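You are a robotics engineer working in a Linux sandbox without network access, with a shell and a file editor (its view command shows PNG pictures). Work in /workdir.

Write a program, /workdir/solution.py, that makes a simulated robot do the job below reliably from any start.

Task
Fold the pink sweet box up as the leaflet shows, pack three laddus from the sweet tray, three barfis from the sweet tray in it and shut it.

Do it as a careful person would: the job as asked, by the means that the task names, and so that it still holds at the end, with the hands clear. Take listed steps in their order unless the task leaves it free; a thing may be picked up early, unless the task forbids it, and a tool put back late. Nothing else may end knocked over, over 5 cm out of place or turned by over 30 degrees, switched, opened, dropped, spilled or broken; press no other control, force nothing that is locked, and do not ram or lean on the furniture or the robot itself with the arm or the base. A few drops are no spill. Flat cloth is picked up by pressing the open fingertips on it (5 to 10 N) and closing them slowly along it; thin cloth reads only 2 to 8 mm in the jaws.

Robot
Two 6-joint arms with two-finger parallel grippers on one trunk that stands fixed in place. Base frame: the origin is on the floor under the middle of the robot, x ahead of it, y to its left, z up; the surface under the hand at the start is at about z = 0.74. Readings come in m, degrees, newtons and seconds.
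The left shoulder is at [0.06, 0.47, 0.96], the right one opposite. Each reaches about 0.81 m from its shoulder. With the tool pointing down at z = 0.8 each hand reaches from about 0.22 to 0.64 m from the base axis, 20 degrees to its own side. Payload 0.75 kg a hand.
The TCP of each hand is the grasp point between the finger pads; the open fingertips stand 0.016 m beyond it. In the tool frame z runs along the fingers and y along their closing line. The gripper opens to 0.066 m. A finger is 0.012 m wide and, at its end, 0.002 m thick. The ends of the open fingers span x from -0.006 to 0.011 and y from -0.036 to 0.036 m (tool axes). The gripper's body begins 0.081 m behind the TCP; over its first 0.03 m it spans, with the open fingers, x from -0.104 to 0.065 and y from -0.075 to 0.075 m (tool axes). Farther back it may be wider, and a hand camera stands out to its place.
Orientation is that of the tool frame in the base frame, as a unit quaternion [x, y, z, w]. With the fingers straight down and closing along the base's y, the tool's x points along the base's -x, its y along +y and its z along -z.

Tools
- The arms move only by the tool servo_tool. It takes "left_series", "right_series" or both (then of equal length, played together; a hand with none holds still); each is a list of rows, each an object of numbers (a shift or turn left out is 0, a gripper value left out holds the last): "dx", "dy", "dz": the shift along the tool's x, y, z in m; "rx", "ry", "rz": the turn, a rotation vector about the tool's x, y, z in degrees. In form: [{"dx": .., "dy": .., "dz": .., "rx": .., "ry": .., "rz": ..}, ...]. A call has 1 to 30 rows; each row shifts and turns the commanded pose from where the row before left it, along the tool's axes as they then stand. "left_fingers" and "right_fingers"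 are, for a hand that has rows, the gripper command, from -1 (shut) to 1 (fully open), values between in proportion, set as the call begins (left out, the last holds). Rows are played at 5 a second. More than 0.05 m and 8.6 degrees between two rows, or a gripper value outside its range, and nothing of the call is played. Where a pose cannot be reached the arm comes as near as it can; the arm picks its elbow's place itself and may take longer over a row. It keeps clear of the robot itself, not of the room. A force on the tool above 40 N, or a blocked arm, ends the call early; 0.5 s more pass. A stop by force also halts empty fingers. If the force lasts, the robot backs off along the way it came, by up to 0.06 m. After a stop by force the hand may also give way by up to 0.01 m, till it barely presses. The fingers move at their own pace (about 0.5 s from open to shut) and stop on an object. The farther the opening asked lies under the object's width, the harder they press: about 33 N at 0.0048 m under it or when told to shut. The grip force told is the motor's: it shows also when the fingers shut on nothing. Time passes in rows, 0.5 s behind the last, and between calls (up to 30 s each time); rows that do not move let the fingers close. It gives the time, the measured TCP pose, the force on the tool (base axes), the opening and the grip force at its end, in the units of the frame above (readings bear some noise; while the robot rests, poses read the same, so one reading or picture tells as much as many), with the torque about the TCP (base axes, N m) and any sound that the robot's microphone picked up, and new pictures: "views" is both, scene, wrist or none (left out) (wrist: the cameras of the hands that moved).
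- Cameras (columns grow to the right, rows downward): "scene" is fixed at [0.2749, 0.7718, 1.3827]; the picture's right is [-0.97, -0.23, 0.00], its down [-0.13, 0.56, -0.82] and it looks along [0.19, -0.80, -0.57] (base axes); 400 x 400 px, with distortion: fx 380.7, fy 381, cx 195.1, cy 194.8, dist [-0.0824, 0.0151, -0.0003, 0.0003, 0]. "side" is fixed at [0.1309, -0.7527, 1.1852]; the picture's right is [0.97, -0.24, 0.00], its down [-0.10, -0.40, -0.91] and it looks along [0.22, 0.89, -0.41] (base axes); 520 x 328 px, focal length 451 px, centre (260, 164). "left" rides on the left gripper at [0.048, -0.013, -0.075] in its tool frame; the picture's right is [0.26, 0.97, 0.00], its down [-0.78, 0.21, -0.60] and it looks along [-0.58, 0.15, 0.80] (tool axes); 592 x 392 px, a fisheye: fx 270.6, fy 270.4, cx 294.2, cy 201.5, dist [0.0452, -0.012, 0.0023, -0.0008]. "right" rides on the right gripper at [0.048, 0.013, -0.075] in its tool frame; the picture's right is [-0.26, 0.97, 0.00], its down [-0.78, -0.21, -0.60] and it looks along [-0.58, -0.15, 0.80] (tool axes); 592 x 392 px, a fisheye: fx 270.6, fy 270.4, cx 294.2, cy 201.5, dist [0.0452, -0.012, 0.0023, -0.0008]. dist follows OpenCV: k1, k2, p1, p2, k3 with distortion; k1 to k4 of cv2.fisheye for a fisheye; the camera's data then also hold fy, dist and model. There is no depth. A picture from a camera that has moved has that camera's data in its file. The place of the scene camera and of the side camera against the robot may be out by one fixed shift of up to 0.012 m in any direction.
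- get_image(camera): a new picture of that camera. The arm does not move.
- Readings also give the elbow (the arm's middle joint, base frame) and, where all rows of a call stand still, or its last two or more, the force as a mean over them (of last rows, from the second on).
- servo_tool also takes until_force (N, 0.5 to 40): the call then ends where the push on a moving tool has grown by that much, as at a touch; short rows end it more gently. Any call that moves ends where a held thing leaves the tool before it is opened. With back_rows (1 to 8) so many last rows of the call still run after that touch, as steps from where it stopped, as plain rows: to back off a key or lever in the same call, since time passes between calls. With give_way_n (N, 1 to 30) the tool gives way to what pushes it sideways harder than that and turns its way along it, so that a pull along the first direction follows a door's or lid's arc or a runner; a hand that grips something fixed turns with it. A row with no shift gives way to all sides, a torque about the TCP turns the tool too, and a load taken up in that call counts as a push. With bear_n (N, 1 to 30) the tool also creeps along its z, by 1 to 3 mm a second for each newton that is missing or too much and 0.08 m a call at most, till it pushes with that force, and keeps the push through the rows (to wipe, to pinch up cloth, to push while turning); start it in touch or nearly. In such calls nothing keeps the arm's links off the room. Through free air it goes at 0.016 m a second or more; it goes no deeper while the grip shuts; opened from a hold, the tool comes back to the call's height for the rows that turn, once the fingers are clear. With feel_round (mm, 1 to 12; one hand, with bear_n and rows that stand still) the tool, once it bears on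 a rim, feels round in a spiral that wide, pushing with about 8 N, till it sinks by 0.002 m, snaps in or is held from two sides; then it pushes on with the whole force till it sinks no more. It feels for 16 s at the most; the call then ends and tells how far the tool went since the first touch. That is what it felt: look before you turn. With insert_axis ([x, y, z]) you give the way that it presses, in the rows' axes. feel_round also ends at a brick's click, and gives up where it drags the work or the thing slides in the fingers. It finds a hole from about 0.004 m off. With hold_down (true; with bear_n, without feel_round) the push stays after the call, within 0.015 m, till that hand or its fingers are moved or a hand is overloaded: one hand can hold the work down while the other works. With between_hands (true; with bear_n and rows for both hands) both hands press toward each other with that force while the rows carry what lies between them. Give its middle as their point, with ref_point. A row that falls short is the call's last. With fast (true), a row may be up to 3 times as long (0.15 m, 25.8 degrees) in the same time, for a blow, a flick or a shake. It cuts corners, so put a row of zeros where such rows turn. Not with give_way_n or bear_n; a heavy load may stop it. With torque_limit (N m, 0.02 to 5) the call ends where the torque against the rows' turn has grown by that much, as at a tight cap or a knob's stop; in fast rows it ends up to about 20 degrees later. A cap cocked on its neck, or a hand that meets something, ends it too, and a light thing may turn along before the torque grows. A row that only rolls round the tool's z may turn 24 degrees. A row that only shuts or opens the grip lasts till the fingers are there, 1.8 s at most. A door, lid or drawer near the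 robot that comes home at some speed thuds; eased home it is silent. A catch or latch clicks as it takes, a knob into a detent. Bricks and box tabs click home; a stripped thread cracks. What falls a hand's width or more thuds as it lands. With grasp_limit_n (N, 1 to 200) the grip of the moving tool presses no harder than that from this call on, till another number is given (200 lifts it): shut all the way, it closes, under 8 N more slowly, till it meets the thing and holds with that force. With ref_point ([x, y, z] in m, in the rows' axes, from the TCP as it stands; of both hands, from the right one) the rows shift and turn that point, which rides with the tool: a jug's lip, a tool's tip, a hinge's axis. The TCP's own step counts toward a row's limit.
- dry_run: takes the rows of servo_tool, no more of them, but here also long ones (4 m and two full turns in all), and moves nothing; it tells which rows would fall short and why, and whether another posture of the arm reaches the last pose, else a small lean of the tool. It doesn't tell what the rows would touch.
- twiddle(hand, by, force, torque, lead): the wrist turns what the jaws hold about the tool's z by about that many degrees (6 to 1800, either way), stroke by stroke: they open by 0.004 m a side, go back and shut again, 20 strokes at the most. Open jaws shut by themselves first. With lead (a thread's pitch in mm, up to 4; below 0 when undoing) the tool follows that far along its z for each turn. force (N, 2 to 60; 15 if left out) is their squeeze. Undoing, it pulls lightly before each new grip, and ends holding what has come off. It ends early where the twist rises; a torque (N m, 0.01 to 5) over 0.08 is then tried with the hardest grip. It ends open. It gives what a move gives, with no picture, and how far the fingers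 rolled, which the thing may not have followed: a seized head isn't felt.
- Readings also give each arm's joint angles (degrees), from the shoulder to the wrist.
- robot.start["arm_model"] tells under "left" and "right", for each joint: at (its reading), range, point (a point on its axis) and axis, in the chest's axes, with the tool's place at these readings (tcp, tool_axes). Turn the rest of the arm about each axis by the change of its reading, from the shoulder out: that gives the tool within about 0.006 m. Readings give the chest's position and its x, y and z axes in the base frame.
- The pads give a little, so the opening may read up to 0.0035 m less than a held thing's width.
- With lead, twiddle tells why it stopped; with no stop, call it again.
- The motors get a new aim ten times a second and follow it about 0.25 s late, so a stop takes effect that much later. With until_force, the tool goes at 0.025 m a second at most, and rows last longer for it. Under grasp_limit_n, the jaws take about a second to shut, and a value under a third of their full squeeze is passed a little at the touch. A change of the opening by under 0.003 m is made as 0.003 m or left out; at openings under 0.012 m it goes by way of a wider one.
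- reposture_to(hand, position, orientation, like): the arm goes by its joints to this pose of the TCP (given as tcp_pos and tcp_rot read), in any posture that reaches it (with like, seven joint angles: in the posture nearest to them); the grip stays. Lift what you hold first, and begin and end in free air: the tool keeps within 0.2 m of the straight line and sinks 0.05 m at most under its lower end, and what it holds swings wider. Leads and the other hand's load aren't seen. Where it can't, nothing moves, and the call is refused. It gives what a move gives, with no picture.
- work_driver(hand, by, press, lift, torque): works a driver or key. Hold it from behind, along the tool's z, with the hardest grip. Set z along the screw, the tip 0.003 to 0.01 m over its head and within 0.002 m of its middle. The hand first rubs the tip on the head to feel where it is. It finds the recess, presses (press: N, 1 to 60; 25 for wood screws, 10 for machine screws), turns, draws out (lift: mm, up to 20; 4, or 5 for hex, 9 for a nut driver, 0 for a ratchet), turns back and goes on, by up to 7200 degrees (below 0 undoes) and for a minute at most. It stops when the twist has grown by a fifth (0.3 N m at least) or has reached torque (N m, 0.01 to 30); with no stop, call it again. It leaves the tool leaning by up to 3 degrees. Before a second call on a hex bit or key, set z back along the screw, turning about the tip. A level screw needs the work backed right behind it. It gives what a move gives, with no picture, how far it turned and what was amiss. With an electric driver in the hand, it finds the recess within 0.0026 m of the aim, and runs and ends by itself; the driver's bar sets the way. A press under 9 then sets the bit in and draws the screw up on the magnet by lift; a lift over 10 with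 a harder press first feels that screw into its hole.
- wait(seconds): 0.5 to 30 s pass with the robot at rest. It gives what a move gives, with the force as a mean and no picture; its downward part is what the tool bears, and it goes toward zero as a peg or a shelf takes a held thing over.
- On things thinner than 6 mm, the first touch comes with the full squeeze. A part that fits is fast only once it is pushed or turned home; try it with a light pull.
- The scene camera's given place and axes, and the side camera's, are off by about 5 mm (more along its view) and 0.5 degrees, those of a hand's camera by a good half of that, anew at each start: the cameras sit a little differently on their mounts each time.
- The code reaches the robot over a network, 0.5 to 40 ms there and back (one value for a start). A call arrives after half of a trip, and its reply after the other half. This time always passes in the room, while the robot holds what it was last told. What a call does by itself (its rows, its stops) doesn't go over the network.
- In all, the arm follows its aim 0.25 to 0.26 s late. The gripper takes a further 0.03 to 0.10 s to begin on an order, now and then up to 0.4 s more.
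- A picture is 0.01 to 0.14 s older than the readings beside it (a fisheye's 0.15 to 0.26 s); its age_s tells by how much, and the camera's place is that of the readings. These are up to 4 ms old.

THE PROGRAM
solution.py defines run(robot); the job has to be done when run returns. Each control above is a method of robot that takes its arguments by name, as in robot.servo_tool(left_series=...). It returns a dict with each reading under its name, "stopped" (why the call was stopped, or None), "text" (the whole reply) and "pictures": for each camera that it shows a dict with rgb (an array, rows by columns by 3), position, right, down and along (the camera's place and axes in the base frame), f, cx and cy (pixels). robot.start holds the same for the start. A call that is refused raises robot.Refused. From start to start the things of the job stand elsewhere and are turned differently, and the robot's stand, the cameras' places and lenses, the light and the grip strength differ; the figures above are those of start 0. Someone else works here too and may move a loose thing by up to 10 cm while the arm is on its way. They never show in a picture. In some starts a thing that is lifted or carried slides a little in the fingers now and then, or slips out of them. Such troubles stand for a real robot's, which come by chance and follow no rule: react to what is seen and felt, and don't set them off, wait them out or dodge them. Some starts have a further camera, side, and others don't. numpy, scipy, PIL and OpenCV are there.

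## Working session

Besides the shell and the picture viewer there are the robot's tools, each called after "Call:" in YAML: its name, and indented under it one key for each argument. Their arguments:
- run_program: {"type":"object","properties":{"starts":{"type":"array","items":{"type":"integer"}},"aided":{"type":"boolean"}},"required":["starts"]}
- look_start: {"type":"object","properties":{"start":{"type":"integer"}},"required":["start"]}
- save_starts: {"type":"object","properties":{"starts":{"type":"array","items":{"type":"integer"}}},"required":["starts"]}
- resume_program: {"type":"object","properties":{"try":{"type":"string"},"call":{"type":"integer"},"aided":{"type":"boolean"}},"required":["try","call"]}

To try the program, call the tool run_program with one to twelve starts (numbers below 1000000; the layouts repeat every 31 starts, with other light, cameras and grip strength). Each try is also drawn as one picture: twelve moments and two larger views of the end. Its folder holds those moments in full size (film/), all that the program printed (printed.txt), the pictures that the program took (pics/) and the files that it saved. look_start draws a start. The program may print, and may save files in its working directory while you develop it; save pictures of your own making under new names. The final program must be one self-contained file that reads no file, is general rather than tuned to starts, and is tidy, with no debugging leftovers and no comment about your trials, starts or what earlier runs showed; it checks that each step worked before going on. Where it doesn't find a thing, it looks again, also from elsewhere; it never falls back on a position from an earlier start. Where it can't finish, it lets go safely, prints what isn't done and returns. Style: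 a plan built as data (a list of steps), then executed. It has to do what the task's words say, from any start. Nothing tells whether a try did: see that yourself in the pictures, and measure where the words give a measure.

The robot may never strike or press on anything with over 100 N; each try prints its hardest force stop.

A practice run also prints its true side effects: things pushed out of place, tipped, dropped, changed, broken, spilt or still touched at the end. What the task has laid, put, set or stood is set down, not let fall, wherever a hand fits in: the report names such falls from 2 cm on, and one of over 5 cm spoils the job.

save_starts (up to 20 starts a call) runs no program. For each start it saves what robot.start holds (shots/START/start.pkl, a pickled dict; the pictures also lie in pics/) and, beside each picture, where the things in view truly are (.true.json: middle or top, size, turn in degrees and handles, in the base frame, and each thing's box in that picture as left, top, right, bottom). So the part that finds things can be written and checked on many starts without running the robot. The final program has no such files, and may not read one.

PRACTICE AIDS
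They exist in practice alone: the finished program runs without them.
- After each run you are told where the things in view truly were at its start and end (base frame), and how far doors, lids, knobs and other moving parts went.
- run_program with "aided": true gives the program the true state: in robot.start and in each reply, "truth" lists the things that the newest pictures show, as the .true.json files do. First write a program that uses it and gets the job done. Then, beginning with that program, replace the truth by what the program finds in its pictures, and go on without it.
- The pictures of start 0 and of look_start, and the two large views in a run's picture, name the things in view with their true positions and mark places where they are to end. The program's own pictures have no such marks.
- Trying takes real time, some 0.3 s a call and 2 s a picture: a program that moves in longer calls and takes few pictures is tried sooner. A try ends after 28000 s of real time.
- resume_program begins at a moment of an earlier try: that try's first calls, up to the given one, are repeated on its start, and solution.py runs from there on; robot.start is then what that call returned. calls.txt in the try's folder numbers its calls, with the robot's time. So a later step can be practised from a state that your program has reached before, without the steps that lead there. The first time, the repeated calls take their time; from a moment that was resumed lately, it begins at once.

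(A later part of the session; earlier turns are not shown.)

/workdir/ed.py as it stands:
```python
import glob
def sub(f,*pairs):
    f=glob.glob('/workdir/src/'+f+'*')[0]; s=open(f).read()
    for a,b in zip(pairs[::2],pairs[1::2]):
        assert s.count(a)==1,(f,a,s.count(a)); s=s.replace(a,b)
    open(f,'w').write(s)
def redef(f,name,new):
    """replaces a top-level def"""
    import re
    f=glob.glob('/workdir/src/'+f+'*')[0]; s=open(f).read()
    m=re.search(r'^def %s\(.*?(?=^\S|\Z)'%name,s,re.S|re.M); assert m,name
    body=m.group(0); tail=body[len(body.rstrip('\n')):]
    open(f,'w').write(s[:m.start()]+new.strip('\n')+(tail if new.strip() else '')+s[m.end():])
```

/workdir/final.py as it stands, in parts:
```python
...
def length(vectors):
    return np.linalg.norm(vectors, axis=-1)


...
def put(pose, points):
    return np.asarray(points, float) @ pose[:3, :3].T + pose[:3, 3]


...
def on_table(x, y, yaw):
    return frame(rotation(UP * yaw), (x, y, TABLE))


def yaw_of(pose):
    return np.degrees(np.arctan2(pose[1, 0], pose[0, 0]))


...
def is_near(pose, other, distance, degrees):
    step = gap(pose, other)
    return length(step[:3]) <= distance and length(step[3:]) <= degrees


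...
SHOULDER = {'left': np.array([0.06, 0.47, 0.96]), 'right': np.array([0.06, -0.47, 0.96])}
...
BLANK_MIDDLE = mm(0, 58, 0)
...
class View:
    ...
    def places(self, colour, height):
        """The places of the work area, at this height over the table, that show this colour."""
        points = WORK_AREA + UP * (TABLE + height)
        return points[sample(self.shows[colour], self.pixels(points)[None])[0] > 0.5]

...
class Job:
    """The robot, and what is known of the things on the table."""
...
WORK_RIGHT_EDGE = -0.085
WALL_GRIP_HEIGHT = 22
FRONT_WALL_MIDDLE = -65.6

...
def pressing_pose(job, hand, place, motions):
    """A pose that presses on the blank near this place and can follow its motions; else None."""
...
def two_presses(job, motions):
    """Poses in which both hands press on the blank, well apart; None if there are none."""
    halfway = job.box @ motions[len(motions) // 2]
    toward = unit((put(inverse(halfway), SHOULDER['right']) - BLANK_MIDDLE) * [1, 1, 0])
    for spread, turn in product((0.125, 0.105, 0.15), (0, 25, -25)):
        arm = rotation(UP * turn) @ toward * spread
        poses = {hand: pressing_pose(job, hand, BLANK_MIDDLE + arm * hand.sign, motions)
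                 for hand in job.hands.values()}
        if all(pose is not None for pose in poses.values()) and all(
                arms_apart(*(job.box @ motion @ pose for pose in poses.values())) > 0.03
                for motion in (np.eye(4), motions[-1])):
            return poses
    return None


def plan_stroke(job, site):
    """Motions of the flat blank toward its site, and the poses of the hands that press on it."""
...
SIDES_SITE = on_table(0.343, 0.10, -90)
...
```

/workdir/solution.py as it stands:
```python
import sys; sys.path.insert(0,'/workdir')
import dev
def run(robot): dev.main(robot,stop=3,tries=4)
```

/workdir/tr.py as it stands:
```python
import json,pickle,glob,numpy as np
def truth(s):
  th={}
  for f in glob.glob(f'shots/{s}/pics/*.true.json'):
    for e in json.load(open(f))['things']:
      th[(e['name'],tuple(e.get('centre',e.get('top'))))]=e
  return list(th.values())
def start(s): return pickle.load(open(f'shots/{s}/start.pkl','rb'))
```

```bash
cd /workdir && grep -av 'fit_camera\|JOINTS\|TEXT' runs/089_start47/log.txt | cut -c1-190 | head -70
```

```text
resumed /workdir/runs/088_start47/state_026.pkl
=== 2 lay the blank ready @26
27 80s bring>slide_blank>hover L13 e-0.2,0.5,-0.7 F0,0,1 o0.0/16 R13 e-0.0,-0.1,-0.5 F2,-2,1 o65.9/0  
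    sight_box (323,208,47.9) moved 0.7,-0.2,-0.3 err 2.7,-3.9,-1.1 m61 s0.94
28 82s bring>slide_blank>press_down L7 e-1.2,1.7,-0.9 F-1,2,11 o0.0/16 [320,212,742,49] 
29 83s bring>slide_blank>press_down L3 e-1.1,1.7,-1.0 F-1,1,18 o0.0/16  
30 87s bring>slide_blank>hover R17 e-0.1,3.3,1.8 F-5,-2,0 o0.0/16  
    sight_box (323,208,47.9) moved 0.0,0.0,0.0 err 2.7,-3.9,-1.1 m65 s0.41
31 89s bring>slide_blank>press_down R7 e-1.0,1.7,1.3 F-6,-2,0 o0.0/16  
32 90s bring>slide_blank>press_down R3 e-1.5,0.9,-2.0 F5,2,9 o0.0/16 [320,212,741,49] 
33 91s bring>slide_blank>press_down R2 e-1.5,0.8,-0.6 F-5,-2,13 o0.0/15  
34 94s bring>slide_blank L30 e-9.3,172.4,-3.8 F-5,19,28 o0.8/1 
      R30 e11.5,37.6,2.8 F-4,-1,0 o0.0/16 
      [348,170,742,38] {'stopped': 'stopped in row 15 (left hand): the force on the tool passed its limit at 52 N (the readings are from after the'}
!! TROUBLE stopped in row 15 (left hand): the force on the tool passed its limit at 52 N (the readings are from after the stop); the commanded pose is now the measured one bring>slide_blank>
35 95s stand_back>start_afresh>renew  
36 96s stand_back>start_afresh>renew  
37 97s stand_back L2 e-0.2,0.2,0.9 F0,-1,-0 o0.0/0  
38 98s stand_back>let_go L2 e-0.1,0.1,0.9 F-0,-1,1 o0.0/0  
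39 99s stand_back>let_go L3 e1.1,-2.5,1.1 F0,-0,-1 o0.0/0  
40 100s stand_back R2 e0.8,-0.1,1.5 F-2,-1,0 o0.0/16  
41 101s stand_back>let_go R2 e1.1,-0.2,1.8 F-2,-1,-1 o0.0/16  
42 102s stand_back>let_go R3 e0.8,-2.0,-2.1 F4,1,-2 o0.0/16  
43 105s inspect>watch L13 e-0.5,2.2,3.7 F1,-2,-1 o65.9/0 R13 e0.2,0.6,0.8 F2,-1,-0 o65.6/0  
   fit_box (352,165,37.4) err 4.0,-5.5,-0.6 m355 s0.81 0.1s
!! TROUBLE it does not look right afterwards 
44 108s bring>slide_blank>hover L10 e0.9,1.6,-2.6 F-0,0,1 o0.0/16 R10 e-0.5,1.1,2.6 F3,1,0 o65.6/0  
    sight_box (351,165,37.2) moved -0.8,0.7,-0.2 err 3.2,-4.7,-0.8 m63 s0.93
45 110s bring>slide_blank>press_down L7 e-0.2,1.4,-0.7 F-0,1,4 o0.0/17  
46 111s bring>slide_blank>press_down L3 e-0.1,1.5,-0.8 F-0,2,16 o0.0/16  
47 114s bring>slide_blank>hover R15 e1.6,-0.8,-0.5 F-0,0,0 o0.0/15  
    sight_box (351,166,37.7) moved 0.1,1.1,0.5 err 3.3,-3.6,-0.3 m66 s0.63
48 117s bring>slide_blank>press_down R7 e0.4,0.2,-0.2 F-2,-0,-0 o0.0/15  
49 118s bring>slide_blank>press_down R3 e-0.4,-0.4,-2.2 F8,5,12 o0.0/15 [348,170,741,38] 
50 124s bring>slide_blank L29 e7.8,3.4,-0.2 F-2,11,16 o0.0/17 R29 e6.0,-16.4,-2.3 F-6,-2,12 o0.0/15 [410,96,741,2] 
51 125s bring>slide_blank L2 e1.7,-0.2,0.6 F3,-1,-2 o0.0/16 R2 e-1.3,1.3,-1.3 F2,4,-2 o0.0/15 [410,96,742,2] 
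52 126s bring>slide_blank L4 e0.2,-0.1,-1.9 F-0,1,-1 o0.0/16 R4 e-1.5,-3.0,-5.6 F1,1,-2 o0.0/14  
53 129s bring>inspect>watch L11 e-2.4,-3.4,0.5 F2,-0,-1 o65.6/0 R11 e1.9,-0.8,-0.8 F2,2,0 o65.9/0  
   fit_box (412,91,0.8) err 1.8,-5.0,-1.2 m346 s0.84 0.1s
54 132s bring>slide_blank>hover L10 e2.4,1.3,-4.7 F-2,2,1 o0.0/15 R10 e-0.5,0.5,0.7 F2,1,-1 o65.9/0  
    sight_box (415,91,1.1) moved 2.9,0.1,0.3 err 4.8,-5.0,-0.9 m100 s0.98
55 134s bring>slide_blank>press_down L7 e0.3,1.1,0.2 F-2,-1,1 o0.0/15  
56 135s bring>slide_blank>press_down L3 e0.2,1.4,-0.2 F2,0,11 o0.0/15  
57 138s bring>slide_blank>hover R14 e-0.7,0.4,0.9 F-3,-4,0 o0.0/17  
    sight_box (412,93,0.9) moved -2.7,1.6,-0.2 err 2.0,-3.4,-1.1 m77 s0.95
58 140s bring>slide_blank>press_down R7 e0.2,-0.6,2.4 F1,0,1 o0.0/16  
59 142s bring>slide_blank>press_down R3 e-0.7,-2.2,-2.6 F-1,-2,11 o0.0/16 [410,96,741,2] 
60 148s bring>slide_blank L30 e1.0,7.4,0.2 F-6,6,13 o0.0/15 R30 e3.2,-4.4,-2.0 F0,-8,10 o0.0/16 [394,80,741,-25] 
61 149s bring>slide_blank L1 e2.5,5.3,-0.1 F-5,5,11 o0.0/15 R1 e1.9,-2.4,-2.1 F1,-10,11 o0.0/17 [393,80,741,-26] 
62 150s bring>slide_blank L2 e1.1,0.7,1.8 F0,0,-1 o0.0/14 R2 e-1.0,2.4,1.8 F-0,-1,-1 o0.0/17 [393,81,742,-26] 
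63 151s bring>slide_blank L4 e-0.7,1.0,-0.3 F1,-0,-2 o0.0/15 R4 e1.0,0.3,-4.7 F0,-0,-2 o0.0/16  
64 154s bring>inspect>watch L11 e-1.4,0.3,1.2 F2,1,-0 o65.9/0 R11 e-2.4,1.4,-0.2 F0,3,-1 o65.6/0  
   fit_box (396,75,-27.3) err 3.5,-5.5,-1.3 m347 s0.89 0.1s
65 156s bring>slide_blank>hover L9 e0.9,1.3,1.1 F-3,0,1 o0.0/15 R9 e-1.3,-1.6,1.2 F2,2,1 o65.6/0  
    sight_box (397,76,-26.9) moved 0.4,0.1,0.4 err 3.9,-5.4,-0.9 m81 s0.96
66 158s bring>slide_blank>press_down L7 e-1.0,0.7,0.3 F0,0,2 o0.0/15  
67 160s bring>slide_blank>press_down L3 e-0.9,0.9,0.1 F-1,1,14 o0.0/15  
68 163s bring>slide_blank>hover R14 e0.4,2.0,2.2 F-0,-3,0 o0.0/16  
    sight_box (396,80,-27.1) moved -0.4,4.3,-0.2 err 3.5,-1.1,-1.1 m69 s0.97
69 164s bring>slide_blank>hover R3 e3.4,-0.7,-0.1 F-0,-6,0 o0.0/16  
70 166s bring>slide_blank>press_down R7 e-0.5,0.4,-0.6 F-0,-1,1 o0.0/17  
71 168s bring>slide_blank>press_down R3 e-0.3,0.1,-2.6 F0,4,12 o0.0/17 [393,81,741,-26] 
72 172s bring>slide_blank L21 e0.7,1.8,-0.1 F-6,3,11 o0.0/15 R21 e-6.3,-2.8,-2.3 F3,-6,12 o0.0/16 [371,70,741,-45] 
73 174s bring>slide_blank L2 e0.8,1.3,0.2 F0,0,-2 o0.0/14 R2 e1.1,0.7,-0.4 F-0,-0,-1 o0.0/16 [371,70,742,-45] 
74 175s bring>slide_blank L4 e-1.6,0.5,-0.4 F-0,-0,-2 o0.0/14 R4 e2.2,-1.8,-5.7 F0,0,-2 o0.0/16  
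75 178s bring>inspect>watch L11 e2.5,-1.9,0.7 F2,1,-0 o65.6/0 R11 e-0.4,1.0,1.7 F-0,3,1 o65.6/0  
   fit_box (375,65,-46.2) err 4.2,-5.3,-1.2 m385 s0.90 0.1s
76 180s bring>slide_blank>hover L10 e-1.3,2.3,0.6 F-2,0,0 o0.0/16 R10 e-1.5,-1.2,-0.3 F1,2,-0 o65.6/0  
    sight_box (376,66,-45.9) moved 0.6,1.0,0.4 err 4.8,-4.3,-0.9 m80 s0.95
77 182s bring>slide_blank>press_down L7 e-1.3,1.7,-0.0 F-2,-1,6 o0.0/16  
```

```bash
cd /workdir && cat dry2.py | head -60; ls shots | head -40
```

```text
"""offline: runs the plan kinematically on a layout and prints tight margins"""
import sys,tr,traceback
import final as F
from final import *
np.set_printoptions(suppress=True,precision=1,linewidth=200)
def tpose(th,n):
    b=[e for e in th if e['name']==n]
    return on_table(*b[0]['centre'][:2],b[0]['yaw']) if b else None
def tray_of(th):
    T=tpose(th,'sweet tray')
    if T is not None: return T
    l,b=[np.mean([e['centre'] for e in th if e['name']==n],0) for n in('laddu','barfi')]
    return on_table(*(l+b)[:2]/2,np.degrees(np.arctan2(*(b-l)[1::-1])))
BODY=HAND_BODY[HAND_BODY[:,2]<-.0805]
FILL={n:(lambda G:G[p.outside(G)<1e-9])(grid(*zip(p.corners.min(0)[:2],p.corners.max(0)[:2]),(0,0),step=.005)[::2]) for n,p in BOX.panels.items()}
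LOW=np.radians([-175,-104,22,-175,5,-175]); HIGH=np.radians([175,70,178,175,126,175])
LIM=dict(jump=8,q2=2,q3=3,q4=8,q5=10,q6=8,arms=20,plat=12,table=25,box=12,leaf=12,fing=6)
class Rb:
    class Refused(Exception): pass
STAT={}
def play(job,moves,free=False,look=False,holding=False,**k):
    m={}; low=lambda k,v:m.__setitem__(k,min(m.get(k,1e9),v)); fr=BOX.frames(job.angles)
    st=[f.name for f in traceback.extract_stack() if f.filename.endswith('final.py')]; tag='>'.join(st)
    cl=np.concatenate([put(job.box@fr[n],FILL[n]) for n in fr]); bx=cKDTree(cl)
    for h,mv in moves.items():
        if mv.opening is not None: h.w=mv.opening
        h.watching=False
        h.push=job.box[:3,:3]@h.pushes(mv)[-1]
    for i in range(max(len(v.path) for v in moves.values())):
        for h,mv in moves.items():
            q=joints_for(h.name,job.box@mv.path[min(i,len(mv.path)-1)]); low('jump',30-np.degrees(np.abs(q-h.aim).max())); h.aim=q
            for j in range(1,6): low('q%d'%(j+1),np.degrees(min(q[j]-LOW[j],HIGH[j]-q[j])))
            T=tool_pose(h.name,q); b=put(T,BODY); f=put(T,np.r_[finger_surface(-1,h.w),finger_surface(1,h.w)][::3]); P=np.r_[b,f]
            low('plat',1e3*np.hypot(np.maximum(P[:,0]-.18,0),np.maximum(P[:,2]-.835,0)).min()); low('table',1e3*(b[:,2].min()-TABLE)); low('box',1e3*bx.query(b)[0].min())
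            low('leaf',1e3*((.625-P[:,0])*.94+(P[:,2]-.74)*.34).min())
            if {'swing','watch','approach','park'}&set(st): low('fing',1e3*min(bx.query(f)[0].min(),f[:,2].min()-TABLE))
        low('arms',1e3*arms_apart(*(tool_pose(h.name,h.aim) for h in job.hands.values())))
    job.calls+=1
    bad={k:round(v) for k,v in m.items() if v<LIM[k]}
    if bad: job.bad.append(' '.join(['  ',job.step,''.join(h.name[0] for h in moves),tag.replace('>move','').replace('>through',''),str(bad)]))
F.Job.play=play; F.Job.wait=lambda j,s:None; F.Hand.pose=F.Hand.goal
F.Hand.joints=lambda h:h.aim; F.Hand.check_hold=lambda *a:None; F.Hand.view=lambda h:h.job
_rd=F.Hand.reading; F.Hand.reading=lambda h,n:.035 if n=='opening' else _rd(h,n)
F.inspect=lambda job,r=None:F.watch(job); F.sight_box=lambda *a:None
F.fit_tray=lambda job,g:job.T if g is None else g
F.fit_edges=lambda v,s,p,*a:Fit(p,{},0,0,100,1); F.fit_camera=lambda *a:Fit(0,{},0,0,0,1)
def find_sweets(job,kind):
    S=[Sweet(kind,job.tray@frame(rotation(UP*5*(y//75)),mm(-37.5 if kind=='laddu' else 37.5,y,4))) for y in(-75,0,75)]
    n=job.n[kind]; S.sort(key=lambda one:length(gap(one.pose,job.box)[:2]))
    return S[n:]+[Sweet(kind,job.box@frame(origin=np.r_[s,0])) for s in SLOTS[kind][:n]]
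F.find_sweets=find_sweets; F.fit_sweet=lambda job,k,p:(min(find_sweets(job,k),key=lambda s:length(s.pose[:3,3]-p)),1)
def survey(job):
    F.park(job,job.right)
    for h in job.hands.values():
        c=job.calls; F.sight_blank(job,h,0); job.info.append('%s%d'%(h.name[0],job.calls-c-1))
def dry(s,skip=lambda i,st:False,jit=None):
    rb=Rb(); rb.start=tr.start(s); job=Job(rb); th=tr.truth(s); job.box=tpose(th,'pink sweet box'); job.T=tray_of(th); job.calls=0; job.bad=[]; job.info=[]; job.n=dict(laddu=0,barfi=0)
    for h in job.hands.values(): h.w=.066
    for i,st in enumerate(PLAN):
        job.step='%d'%i
0
1
10
11
12
13
14
15
16
17
18
19
2
20
21
22
23
24
25
26
27
28
29
3
30
4
5
6
7
8
9
```

```bash
cd /workdir && cat > lev.py <<'E'
import sys; sys.argv=sys.argv[:1]
import tr, final as F
from final import *
class Rb:
    class Refused(Exception): pass
for s in range(31):
    rb=Rb(); rb.start=tr.start(s); job=Job(rb); th=tr.truth(s)
    b=[e for e in th if e['name']=='pink sweet box'][0]; job.box=on_table(*b['centre'][:2],b['yaw'])
    out=['%d (%.0f,%.0f,%.0f) mid %.0f:'%(s,*job.box[:2,3]*1e3,yaw_of(job.box),1e3*length((put(job.box,BLANK_MIDDLE)-SHOULDER['left'])[:2]))]
    for k in range(8):
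        if is_near(job.box,SIDES_SITE,.012,5): break
        m,p=plan_stroke(job,SIDES_SITE)
        out.append('/'.join('%s%.0f'%(h.name[0],1e3*min(length(((job.box@x@q)[:3,3]-SHOULDER[h.name])[:2]) for x in m)) for h,q in p.items()))
        job.box=job.box@m[-1]
    print(*out)
E
python3 lev.py
```

```text
0 (381,105,-58) mid 499: l469/r554
1 (369,205,-86) mid 450: l441/r542
2 (403,171,-54) mid 471: l453/r549
3 (380,217,-98) mid 459: l470/r543
4 (465,113,-7) mid 509: l470/r584 l430/r552
5 (360,84,-68) mid 508: l468/r535
6 (378,214,-104) mid 462: l470/r542
7 (358,209,-52) mid 411: l392/r549
8 (320,178,-76) mid 421: l416/r542
9 (355,147,-82) mid 473: l476/r542
10 (422,165,-68) mid 503: l487/r533
11 (427,224,12) mid 402: l396/r559 l415/r583 l438/r552
12 (322,218,7) mid 321: l294/r595 l420/r569 l428/r554
13 (427,261,-31) mid 428: l435 l428/r563 l435/r556
14 (311,193,-58) mid 388: l350/r535
15 (358,226,-85) mid 429: l422/r542
16 (320,212,49) mid 308: l251/r588 l415/r587 l419/r553
17 (327,87,-89) mid 502: l470/r531
18 (361,283,-69) mid 392: l400 l455/r535
19 (411,232,-66) mid 457: l464 l446/r537
20 (337,192,-85) mid 432: l416/r545
21 (350,176,-77) mid 446: l446/r540
22 (366,217,-110) mid 452: l466/r544
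23 (317,177,-97) mid 435: l431/r542
24 (324,179,-59) mid 408: l370/r554
25 (335,290,-118) mid 386: l428/r546
26 (314,106,-18) mid 411: l354/r574 l444/r552
27 (342,120,-67) mid 469: l433/r537
28 (336,144,-57) mid 438: l390/r557
29 (321,131,-88) mid 464: l441/r545
30 (412,204,-14) mid 422: l412/r554 l434/r549 l442/r553
```

```bash
cd /workdir && python3 - <<'E'
from ed import *
sub('g','''        poses = {hand: pressing_pose(job, hand, BLANK_MIDDLE + arm * hand.sign, motions)
                 for hand in job.hands.values()}
''','''        places = {hand: BLANK_MIDDLE + arm * hand.sign for hand in job.hands.values()}
        if min(length((put(job.box, place) - SHOULDER[hand.name])[:2])
               for hand, place in places.items()) < STIFF_REACH:
            continue
        poses = {hand: pressing_pose(job, hand, place, motions) for hand, place in places.items()}
''','''WALL_GRIP_HEIGHT = 22
''','''STIFF_REACH = 0.32
WALL_GRIP_HEIGHT = 22
''')
E
./build; python3 lev.py | awk '$1==12||$1==16||$1==14||$1==26||$1==11'; ./stub "stop=3,tries=4"
```

```text
11 (427,224,12) mid 402: l396/r559 l415/r583 l438/r552
12 (322,218,7) mid 321: l335 l422/r593 l420/r569 l428/r554
14 (311,193,-58) mid 388: l350/r535
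16 (320,212,49) mid 308: l321 l407/r570 l415/r587 l419/r553
26 (314,106,-18) mid 411: l354/r574 l444/r552
```

Call:
resume_program:
  try: "088_start47"
  call: 26
  aided: true

```text
start 47: the program ran to its end; ended at 304 s after 97 calls; force stops 0; side effects: sw tray was pushed out of place; picture: runs/090_start47/film.png
truly, at the start (base frame, m): pink sweet box middle [0.32, 0.212, 0.741], turned 49.0 degrees; laddu middle [0.339, -0.129, 0.76], turned -172.0 degrees; pink sweet box inside top [0.319, 0.213, 0.743], turned 49.0 degrees; laddu middle [0.363, -0.2, 0.76], turned 148.0 degrees; laddu middle [0.386, -0.271, 0.76], turned 108.0 degrees; barfi middle [0.412, -0.105, 0.754], turned 24.0 degrees; barfi middle [0.459, -0.247, 0.754], turned 14.0 degrees; barfi middle [0.435, -0.176, 0.754], turned 19.0 degrees; pink sweet box left front ear middle [0.316, 0.064, 0.741], turned to -0.0 degrees (shut 90.0, open 0.0); pink sweet box front wall middle [0.389, 0.151, 0.741], turned to -0.0 degrees (shut 90.0, open 0.0); pink sweet box wall top middle [0.408, 0.134, 0.741], turned to -0.0 degrees (shut 90.0, open 0.0); pink sweet box inner wall middle [0.428, 0.118, 0.741], turned to -0.0 degrees (shut 90.0, open 0.0); pink sweet box left side middle [0.245, 0.126, 0.741], turned to 0.0 degrees (shut 90.0, open 0.0); pink sweet box left back ear middle [0.176, 0.186, 0.741], turned to 0.0 degrees (shut 90.0, open 0.0); pink sweet box right front ear middle [0.466, 0.236, 0.741], turned to -0.0 degrees (shut 90.0, open 0.0); pink sweet box back wall middle [0.251, 0.272, 0.741], turned to -0.0 degrees (shut 90.0, open 0.0)
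truly, at the end (base frame, m): pink sweet box middle [0.343, 0.1, 0.742], turned -87.0 degrees; laddu middle [0.341, -0.234, 0.76], turned -100.0 degrees; pink sweet box inside top [0.345, 0.1, 0.743], turned -87.0 degrees; laddu middle [0.415, -0.235, 0.76], turned -141.0 degrees; laddu middle [0.49, -0.241, 0.76], turned 177.0 degrees; barfi middle [0.341, -0.158, 0.754], turned 96.0 degrees; barfi middle [0.493, -0.165, 0.754], turned 84.0 degrees; barfi middle [0.416, -0.159, 0.754], turned 90.0 degrees; sweet tray middle [0.416, -0.197, 0.747], turned 90.0 degrees; pink sweet box left side middle [0.337, 0.214, 0.742], turned to 0.0 degrees (shut 90.0, open 0.0); pink sweet box left front ear middle [0.243, 0.208, 0.742], turned to 0.1 degrees (shut 90.0, open 0.0); pink sweet box left back ear middle [0.428, 0.219, 0.742], turned to 0.1 degrees (shut 90.0, open 0.0); pink sweet box right side middle [0.35, -0.014, 0.741], turned to -0.0 degrees (shut 90.0, open 0.0); pink sweet box right front ear middle [0.255, -0.019, 0.742], turned to 0.0 degrees (shut 90.0, open 0.0); pink sweet box right back ear middle [0.441, -0.009, 0.742], turned to 0.1 degrees (shut 90.0, open 0.0); pink sweet box left lid wing middle [0.518, 0.214, 0.741], turned to 0.0 degrees (shut 90.0, open 0.0)
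truly, parts that move: pink sweet box left front ear turns from 90 (shut) to 0 (open) degrees: -0 at the start, -0 to 0.1 on the way, 0.1 at the end; pink sweet box front wall turns from 90 (shut) to 0 (open) degrees: -0 at the start, -0 to -0 on the way, 0 at the end; pink sweet box wall top turns from 90 (shut) to 0 (open) degrees: -0 at the start, -0 to -0 on the way, 0 at the end; pink sweet box inner wall turns from 90 (shut) to 0 (open) degrees: -0 at the start, -0 to -0 on the way, 0 at the end; pink sweet box left side turns from 90 (shut) to 0 (open) degrees: 0 at the start, 0 to 0 on the way, 0 at the end; pink sweet box left back ear turns from 90 (shut) to 0 (open) degrees: 0 at the start, 0 to 0.1 on the way, 0.1 at the end; pink sweet box right front ear turns from 90 (shut) to 0 (open) degrees: -0 at the start, -0 to -0 on the way, 0 at the end; pink sweet box back wall turns from 90 (shut) to 0 (open) degrees: -0 at the start, -0 to -0 on the way, -0 at the end
```

```bash
cd /workdir && ./stub "tries=4,pre=dev.shaker([4,6,9,11,12,13,14,17,21])"; cat solution.py
```

```text
import sys; sys.path.insert(0,'/workdir')
import dev
def run(robot): dev.main(robot,tries=4,pre=dev.shaker([4,6,9,11,12,13,14,17,21]))
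```

Call:
run_program:
  starts: [50,51,52]
  aided: true

```text
start 50: the program ran to its end; ended at 1469 s after 602 calls; force stops 0; side effects: none; picture: runs/091_start50/film.png
truly, at the start (base frame, m): pink sweet box middle [0.411, 0.232, 0.741], turned -66.0 degrees; laddu middle [0.543, -0.045, 0.76], turned 75.0 degrees; pink sweet box inside top [0.413, 0.233, 0.743], turned -66.0 degrees; laddu middle [0.468, -0.039, 0.76], turned 35.0 degrees; laddu middle [0.393, -0.033, 0.76], turned -5.0 degrees; barfi middle [0.537, -0.121, 0.754], turned -89.0 degrees; barfi middle [0.387, -0.109, 0.754], turned -99.0 degrees; barfi middle [0.462, -0.115, 0.754], turned -94.0 degrees; sweet tray middle [0.465, -0.077, 0.747], turned -95.0 degrees; pink sweet box wall top middle [0.304, 0.185, 0.741], turned to -0.0 degrees (shut 90.0, open 0.0); pink sweet box front wall middle [0.328, 0.195, 0.741], turned to -0.0 degrees (shut 90.0, open 0.0); pink sweet box inner wall middle [0.281, 0.174, 0.741], turned to 0.0 degrees (shut 90.0, open 0.0); pink sweet box right front ear middle [0.372, 0.09, 0.741], turned to -0.0 degrees (shut 90.0, open 0.0); pink sweet box right side middle [0.458, 0.128, 0.741], turned to 0.0 degrees (shut 90.0, open 0.0); pink sweet box left front ear middle [0.279, 0.298, 0.741], turned to -0.0 degrees (shut 90.0, open 0.0); pink sweet box left side middle [0.365, 0.337, 0.741], turned to 0.0 degrees (shut 90.0, open 0.0)
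truly, at the end (base frame, m): pink sweet box middle [0.328, 0.099, 0.741], turned 6.0 degrees; laddu middle [0.278, 0.125, 0.759], turned 50.0 degrees; pink sweet box inside top [0.328, 0.101, 0.743], turned 6.0 degrees; laddu middle [0.375, 0.132, 0.759], turned 5.0 degrees; laddu middle [0.326, 0.129, 0.759], turned 113.0 degrees; barfi middle [0.281, 0.08, 0.753], turned -86.0 degrees; barfi middle [0.379, 0.093, 0.753], turned -82.0 degrees; barfi middle [0.33, 0.085, 0.753], turned -84.0 degrees; sweet tray middle [0.46, -0.077, 0.747], turned -95.0 degrees; pink sweet box wall top middle [0.335, 0.034, 0.787], turned to 80.4 degrees (shut 90.0, open 0.0); pink sweet box front wall middle [0.335, 0.03, 0.764], turned to 89.4 degrees (shut 90.0, open 0.0); pink sweet box right front ear middle [0.398, 0.04, 0.764], turned to 89.6 degrees (shut 90.0, open 0.0); pink sweet box inner wall middle [0.335, 0.037, 0.766], turned to 98.6 degrees (shut 90.0, open 0.0); pink sweet box lid flap middle [0.334, 0.042, 0.762], turned to 84.1 degrees (shut 90.0, open 0.0); pink sweet box left front ear middle [0.273, 0.027, 0.764], turned to 89.6 degrees (shut 90.0, open 0.0); pink sweet box lid middle [0.328, 0.106, 0.783], turned to 95.5 degrees (shut 90.0, open 0.0)
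truly, parts that move: pink sweet box wall top turns from 90 (shut) to 0 (open) degrees: -0 at the start, -0.3 to 92.8 on the way, 80.4 at the end; pink sweet box front wall turns from 90 (shut) to 0 (open) degrees: -0 at the start, -0 to 90.7 on the way, 89.4 at the end; pink sweet box inner wall turns from 90 (shut) to 0 (open) degrees: 0 at the start, -0.1 to 110.4 on the way, 98.6 at the end; pink sweet box right front ear turns from 90 (shut) to 0 (open) degrees: -0 at the start, -1.2 to 143.8 on the way, 89.6 at the end; pink sweet box right side turns from 90 (shut) to 0 (open) degrees: 0 at the start, 0 to 134.8 on the way, 89.7 at the end; pink sweet box left front ear turns from 90 (shut) to 0 (open) degrees: -0 at the start, -3.8 to 144.4 on the way, 89.6 at the end; pink sweet box left side turns from 90 (shut) to 0 (open) degrees: 0 at the start, 0 to 136.3 on the way, 90 at the end; pink sweet box back wall turns from 90 (shut) to 0 (open) degrees: -0 at the start, -0.5 to 90.6 on the way, 87.4 at the end
The box is folded, packed and shut.

start 51: the program ran to its end; ended at 1411 s after 603 calls; force stops 0; side effects: none; picture: runs/091_start51/film.png
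truly, at the start (base frame, m): pink sweet box middle [0.337, 0.192, 0.741], turned -85.0 degrees; laddu middle [0.405, -0.083, 0.76], turned -37.0 degrees; pink sweet box inside top [0.339, 0.192, 0.743], turned -85.0 degrees; laddu middle [0.525, -0.173, 0.76], turned 43.0 degrees; laddu middle [0.465, -0.128, 0.76], turned 3.0 degrees; barfi middle [0.419, -0.188, 0.754], turned -126.0 degrees; barfi middle [0.359, -0.143, 0.754], turned -131.0 degrees; barfi middle [0.479, -0.234, 0.754], turned -121.0 degrees; pink sweet box right side middle [0.348, 0.078, 0.741], turned to 0.0 degrees (shut 90.0, open 0.0); pink sweet box right front ear middle [0.254, 0.069, 0.741], turned to -0.0 degrees (shut 90.0, open 0.0); pink sweet box right back ear middle [0.438, 0.087, 0.741], turned to 0.0 degrees (shut 90.0, open 0.0); pink sweet box front wall middle [0.246, 0.183, 0.741], turned to -0.0 degrees (shut 90.0, open 0.0); pink sweet box back wall middle [0.428, 0.2, 0.741], turned to -0.0 degrees (shut 90.0, open 0.0); pink sweet box wall top middle [0.22, 0.181, 0.741], turned to -0.0 degrees (shut 90.0, open 0.0); pink sweet box inner wall middle [0.195, 0.178, 0.741], turned to 0.0 degrees (shut 90.0, open 0.0); sweet tray middle [0.442, -0.158, 0.747], turned -127.0 degrees
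truly, at the end (base frame, m): pink sweet box middle [0.33, 0.058, 0.741], turned 5.0 degrees; laddu middle [0.277, 0.084, 0.759], turned 11.0 degrees; pink sweet box inside top [0.33, 0.059, 0.743], turned 5.0 degrees; laddu middle [0.375, 0.091, 0.759], turned 47.0 degrees; laddu middle [0.327, 0.087, 0.759], turned 114.0 degrees; barfi middle [0.279, 0.036, 0.753], turned -87.0 degrees; barfi middle [0.382, 0.048, 0.753], turned -82.0 degrees; barfi middle [0.331, 0.042, 0.753], turned -85.0 degrees; pink sweet box wall top middle [0.336, -0.008, 0.787], turned to 81.5 degrees (shut 90.0, open 0.0); sweet tray middle [0.441, -0.157, 0.747], turned -127.0 degrees; pink sweet box front wall middle [0.337, -0.011, 0.764], turned to 89.4 degrees (shut 90.0, open 0.0); pink sweet box inner wall middle [0.336, -0.004, 0.765], turned to 97.4 degrees (shut 90.0, open 0.0); pink sweet box right front ear middle [0.399, -0.002, 0.764], turned to 89.6 degrees (shut 90.0, open 0.0); pink sweet box lid flap middle [0.336, 0.0, 0.762], turned to 84.1 degrees (shut 90.0, open 0.0); pink sweet box left front ear middle [0.274, -0.014, 0.764], turned to 89.6 degrees (shut 90.0, open 0.0); pink sweet box lid middle [0.33, 0.065, 0.783], turned to 95.5 degrees (shut 90.0, open 0.0)
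truly, parts that move: pink sweet box right side turns from 90 (shut) to 0 (open) degrees: 0 at the start, 0 to 138.7 on the way, 88.8 at the end; pink sweet box right front ear turns from 90 (shut) to 0 (open) degrees: -0 at the start, -9 to 141.1 on the way, 89.6 at the end; pink sweet box right back ear turns from 90 (shut) to 0 (open) degrees: 0 at the start, -9 to 155 on the way, 89.4 at the end; pink sweet box front wall turns from 90 (shut) to 0 (open) degrees: -0 at the start, -0 to 90.7 on the way, 89.4 at the end; pink sweet box back wall turns from 90 (shut) to 0 (open) degrees: -0 at the start, -0.4 to 91.2 on the way, 87.4 at the end; pink sweet box wall top turns from 90 (shut) to 0 (open) degrees: -0 at the start, -0 to 94.1 on the way, 81.5 at the end; pink sweet box inner wall turns from 90 (shut) to 0 (open) degrees: 0 at the start, 0 to 110.2 on the way, 97.4 at the end; pink sweet box right lid wing turns from 90 (shut) to 0 (open) degrees: 0 at the start, 0 to 172 on the way, 102.9 at the end
The box is folded, packed and shut.

start 52: the program ran to its end; ended at 1476 s after 634 calls; force stops 0; side effects: none; picture: runs/091_start52/film.png
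truly, at the start (base frame, m): pink sweet box middle [0.35, 0.176, 0.741], turned -77.0 degrees; laddu middle [0.297, -0.047, 0.76], turned 7.0 degrees; pink sweet box inside top [0.352, 0.177, 0.743], turned -77.0 degrees; laddu middle [0.446, -0.029, 0.76], turned 87.0 degrees; laddu middle [0.371, -0.038, 0.76], turned 47.0 degrees; barfi middle [0.38, -0.113, 0.754], turned -82.0 degrees; barfi middle [0.455, -0.105, 0.754], turned -77.0 degrees; barfi middle [0.306, -0.122, 0.754], turned -87.0 degrees; sweet tray middle [0.376, -0.076, 0.747], turned -83.0 degrees; pink sweet box back wall middle [0.439, 0.196, 0.741], turned to -0.0 degrees (shut 90.0, open 0.0); pink sweet box left side middle [0.325, 0.288, 0.741], turned to 0.0 degrees (shut 90.0, open 0.0); pink sweet box left back ear middle [0.414, 0.307, 0.741], turned to 0.0 degrees (shut 90.0, open 0.0); pink sweet box front wall middle [0.26, 0.156, 0.741], turned to -0.0 degrees (shut 90.0, open 0.0); pink sweet box wall top middle [0.235, 0.151, 0.741], turned to -0.0 degrees (shut 90.0, open 0.0); pink sweet box left front ear middle [0.233, 0.267, 0.741], turned to -0.0 degrees (shut 90.0, open 0.0); pink sweet box right side middle [0.375, 0.065, 0.741], turned to 0.0 degrees (shut 90.0, open 0.0)
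truly, at the end (base frame, m): pink sweet box middle [0.33, 0.094, 0.741], turned 4.0 degrees; laddu middle [0.281, 0.116, 0.759], turned 83.0 degrees; pink sweet box inside top [0.33, 0.095, 0.743], turned 4.0 degrees; laddu middle [0.377, 0.122, 0.759], turned 46.0 degrees; laddu middle [0.328, 0.123, 0.759], turned -24.0 degrees; barfi middle [0.278, 0.078, 0.753], turned -91.0 degrees; barfi middle [0.38, 0.082, 0.753], turned -85.0 degrees; barfi middle [0.329, 0.077, 0.753], turned -86.0 degrees; sweet tray middle [0.376, -0.076, 0.747], turned -83.0 degrees; pink sweet box wall top middle [0.335, 0.028, 0.787], turned to 83.0 degrees (shut 90.0, open 0.0); pink sweet box front wall middle [0.335, 0.024, 0.764], turned to 89.4 degrees (shut 90.0, open 0.0); pink sweet box inner wall middle [0.334, 0.031, 0.765], turned to 96.0 degrees (shut 90.0, open 0.0); pink sweet box right front ear middle [0.398, 0.032, 0.764], turned to 89.6 degrees (shut 90.0, open 0.0); pink sweet box lid flap middle [0.334, 0.036, 0.763], turned to 84.7 degrees (shut 90.0, open 0.0); pink sweet box left front ear middle [0.272, 0.023, 0.764], turned to 89.6 degrees (shut 90.0, open 0.0); pink sweet box lid middle [0.33, 0.101, 0.784], turned to 94.9 degrees (shut 90.0, open 0.0)
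truly, parts that move: pink sweet box back wall turns from 90 (shut) to 0 (open) degrees: -0 at the start, -0.4 to 90.8 on the way, 87.4 at the end; pink sweet box left side turns from 90 (shut) to 0 (open) degrees: 0 at the start, 0 to 137.2 on the way, 90.1 at the end; pink sweet box left back ear turns from 90 (shut) to 0 (open) degrees: 0 at the start, -5.6 to 146.7 on the way, 89.4 at the end; pink sweet box front wall turns from 90 (shut) to 0 (open) degrees: -0 at the start, -0 to 90.7 on the way, 89.4 at the end; pink sweet box wall top turns from 90 (shut) to 0 (open) degrees: -0 at the start, -0.1 to 94.7 on the way, 83 at the end; pink sweet box left front ear turns from 90 (shut) to 0 (open) degrees: -0 at the start, -5.7 to 145.7 on the way, 89.6 at the end; pink sweet box right side turns from 90 (shut) to 0 (open) degrees: 0 at the start, 0 to 136.9 on the way, 88.9 at the end; pink sweet box inner wall turns from 90 (shut) to 0 (open) degrees: 0 at the start, 0 to 110.3 on the way, 96 at the end
The box is folded, packed and shut.
```

```bash
cd /workdir && ./tb 091 150; for s in 50 51 52; do echo "-- $s"; grep -a ' top[0-9]\|^===' runs/091_start$s/log.txt | awk '/^=== /{s=$2;next} s>=12{print s": "$0}' | sed 's/ e[-0-9.,]* / /g' | cut -c1-150 | tail -14; done
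```

```text
## 091_start50 END 602 1469s cpu 76 {
4: !! TROUBLE the box is not where it was fold_side>pin>hover>sight_box
4: !! TROUBLE it does not look right afterwards 
6: !! TROUBLE the box is not where it was fold_ear>pin>hover>sight_box
6: !! TROUBLE it does not look right afterwards 
9: !! TROUBLE the box is not where it was bring>shift_box>take_wall>hover>sight_box
9: !! TROUBLE the box is not where it was square_side>take_wall>hover>sight_box
9: !! TROUBLE it does not look right afterwards 
9: !! TROUBLE the box is not where it was bring>shift_box>take_wall>hover>sight_box
9: !! TROUBLE it does not look right afterwards 
11: !! TROUBLE the box is not where it was crease_front>hover>sight_box
11: !! TROUBLE it does not look right afterwards 
12: !! TROUBLE the box is not where it was fold_front>roll_front>take_wall>hover>sight_box
12: !! TROUBLE it does not look right afterwards 
13: !! TROUBLE the box is not where it was fold_back>take_wall>hover>sight_box
13: !! TROUBLE it does not look right afterwards 
14: !! TROUBLE the box is not where it was fold_flaps>raise_lid>clasp>hover>sight_box
14: !! TROUBLE it does not look right afterwards 
17: !! TROUBLE the box is not where it was pack>sight_box
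17: !! TROUBLE it does not look right afterwards 
21: !! TROUBLE the box is not where it was shut_lid>stop_front>hover>sight_box
21: !! TROUBLE it does not look right afterwards 
## 091_start51 END 602 1411s cpu 73 {
4: !! TROUBLE the box is not where it was fold_side>pin>hover>sight_box
4: !! TROUBLE it does not look right afterwards 
6: !! TROUBLE the box is not where it was fold_ear>pin>hover>sight_box
6: !! TROUBLE it does not look right afterwards 
9: !! TROUBLE the box is not where it was square_side>take_wall>hover>sight_box
9: !! TROUBLE it does not look right afterwards 
11: !! TROUBLE the box is not where it was crease_front>hover>sight_box
11: !! TROUBLE it does not look right afterwards 
12: !! TROUBLE the box is not where it was fold_front>roll_front>take_wall>hover>sight_box
12: !! TROUBLE it does not look right afterwards 
13: !! TROUBLE the box is not where it was fold_back>take_wall>hover>sight_box
13: !! TROUBLE it does not look right afterwards 
14: !! TROUBLE the box is not where it was fold_flaps>raise_lid>clasp>hover>sight_box
14: !! TROUBLE it does not look right afterwards 
17:       TEXT clock: 1126.0 left joints allow a turn about the tool's z of: [220.0, -120.0] right joints allow a turn about the tool's z of: [170.0, 
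17: !! TROUBLE stopped in row 7 (left hand): the arm was blocked; the commanded pose is now the measured one bring>inspect>watch>harmless_stop
17: !! TROUBLE a pose is out of reach pack>harmless_stop
17: REFUSED reposture_to pack>start_afresh>renew it found no way there; nothing moved
17: !! TROUBLE it does not look right afterwards 
21: !! TROUBLE the box is not where it was shut_lid>stop_front>hover>sight_box
21: !! TROUBLE it does not look right afterwards 
## 091_start52 END 634 1476s cpu 75 {
4: !! TROUBLE the box does not get to its place bring
4: !! TROUBLE the box is not where it was fold_side>pin>hover>sight_box
4: !! TROUBLE it does not look right afterwards 
6: !! TROUBLE the box is not where it was fold_ear>pin>hover>sight_box
6: !! TROUBLE it does not look right afterwards 
9: !! TROUBLE the box is not where it was square_side>take_wall>hover>sight_box
9: !! TROUBLE it does not look right afterwards 
11: !! TROUBLE the box is not where it was crease_front>hover>sight_box
11: !! TROUBLE it does not look right afterwards 
12: !! TROUBLE the box is not where it was fold_front>roll_front>take_wall>hover>sight_box
12: !! TROUBLE it does not look right afterwards 
13: !! TROUBLE the box is not where it was fold_back>take_wall>hover>sight_box
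13: !! TROUBLE it does not look right afterwards 
14: !! TROUBLE the box is not where it was fold_flaps>raise_lid>clasp>hover>sight_box
14: !! TROUBLE it does not look right afterwards 
17: !! TROUBLE the box is not where it was pack>sight_box
17: !! TROUBLE it does not look right afterwards 
21: !! TROUBLE the box is not where it was shut_lid>stop_front>hover>sight_box
21: !! TROUBLE it does not look right afterwards 
-- 50
12: 304 752s fold_front>roll_front R2 F-0,3,1 o28.6/1 [347,117,742,-20] in78 top69 feR91 {'stopped': 'stopped in row 2 (right hand): the held thing le
12: 307 755s fold_front>roll_front R1 F0,-2,4 o21.1/1 [346,116,741,-21] in90 top72 
12: 308 757s fold_front>roll_front R5 F-1,2,0 o8.3/33 [341,113,742,-23] in110 top70 sR88 
12: 319 774s fold_front>lock_front R3 F1,1,2 o9.4/4  in98 top83 {'heard': 'click, click'}
12: 320 776s fold_front>lock_front R3 F1,1,-0 o50.3/0  in93 top86 
12: 321 776s fold_front>lock_front>let_go R2 F1,2,-2 o50.3/0  in91 fr90 top88 
12: 322 778s fold_front>lock_front>let_go R4 F-0,0,-1 o50.3/0  top90 in90 
12: 323 781s fold_front>lock_front>wait  top92 in87 
13: 343 827s bring>shift_box L10 F-4,3,1 o8.3/33 [394,54,743,-25] top91 
13: 362 873s fold_back>let_go R2 F-0,-1,1 o30.4/0  top88 
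13: 371 900s fold_back>tip_over L16 F-3,2,0 o8.3/33 [396,59,742,-25] top86 in95 
14: 379 922s bring>shift_box>let_go L2 F1,1,-1 o30.4/0 [316,163,741,-97] top84 
15: 452 1116s bring>shift_box>let_go L2 F0,1,0 o30.4/0 [335,52,742,5] top82 
21: 566 1386s bring>shift_box>let_go L2 F-1,-0,-1 o30.3/0 [333,54,741,5] top80 
-- 51
12: 293 699s fold_front>roll_front R3 F-1,-14,15 o42.2/4 [344,116,741,-20] top67 in23 sR85 
12: 296 703s fold_front>roll_front R2 F-0,-2,3 o29.0/1 [345,117,741,-19] in82 top72 feR91 
12: 297 704s fold_front>roll_front R1 F0,-2,4 o22.6/2 [345,117,741,-20] in89 fr88 top75 feR89 
12: 298 705s fold_front>roll_front R5 F-0,2,1 o8.4/34 [342,114,742,-22] fr90 in110 top70 
12: 308 721s fold_front>lock_front R3 F1,-1,3 o9.1/5 [402,43,742,-27] in98 top83 sR89 {'heard': 'click, click'}
12: 309 722s fold_front>lock_front R3 F-1,-4,1 o50.2/0  in92 top87 
12: 310 724s fold_front>lock_front>let_go R2 F1,4,-2 o50.2/0  in90 top89 
12: 312 728s fold_front>lock_front>wait [401,43,742,-27] top94 in85 
13: 320 748s bring>shift_box>let_go L2 F5,-2,-1 o30.5/0  top92 
13: 351 818s fold_back>let_go R2 F0,1,0 o30.2/0 [389,49,742,-26] top90 
13: 360 845s fold_back>tip_over L16 F-4,3,1 o8.4/33 [387,52,742,-26] top87 in94 
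14: 368 868s bring>shift_box>let_go L2 F2,2,-2 o30.2/0 [384,95,741,-99] top85 
17: 469 1123s bring>shift_box>let_go L2 F-1,-0,0 o30.5/0 [370,5,741,-10] top83 
21: 553 1297s bring>shift_box>let_go L2 F-1,2,1 o30.2/0 [398,91,741,13] top82 
-- 52
12: 335 778s fold_front>roll_front R2 F1,5,3 o27.3/2 [345,117,742,-22] in82 fr88 top74 feR89 sR88 {'stopped': 'stopped in row 2 (right hand): the held
12: 338 781s fold_front>roll_front R1 F-1,-2,2 o22.6/1 [344,116,741,-22] in89 top75 
12: 339 782s fold_front>roll_front R5 F-1,3,-1 o8.4/28 [341,115,743,-24,t1] fr90 in110 top70 beL65 
12: 348 796s fold_front>lock_front L8 F-3,4,28 o0.0/22 [392,48,742,-26,t1] in109 top72 
12: 349 798s fold_front>lock_front R3 F3,0,7 o9.3/4 [392,48,742,-26] in99 top82 {'heard': 'click, click'}
12: 350 799s fold_front>lock_front R3 F-0,-4,4 o49.6/0 [391,53,741,-23] in89 top90 
12: 352 801s fold_front>lock_front>let_go R4 F0,1,-2 o49.9/0  top93 in86 
12: 353 805s fold_front>lock_front>wait  top95 
13: 361 824s bring>shift_box>let_go L2 F2,-1,-1 o30.4/0 [364,130,742,-28] top93 
13: 392 895s fold_back>let_go R2 F1,2,1 o30.4/0  top90 
13: 401 922s fold_back>tip_over L16 F-4,3,0 o8.4/29 [391,48,743,-27] in92 top89 beR96 
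14: 409 943s bring>shift_box>let_go L2 F3,1,-2 o30.4/0 [357,118,741,-79] top87 
17: 511 1199s bring>shift_box>let_go L2 F1,-3,-2 o30.4/0 [374,107,741,-2] top85 
21: 598 1393s bring>shift_box>let_go R2 F-2,-2,0 o30.4/0  top83 
```

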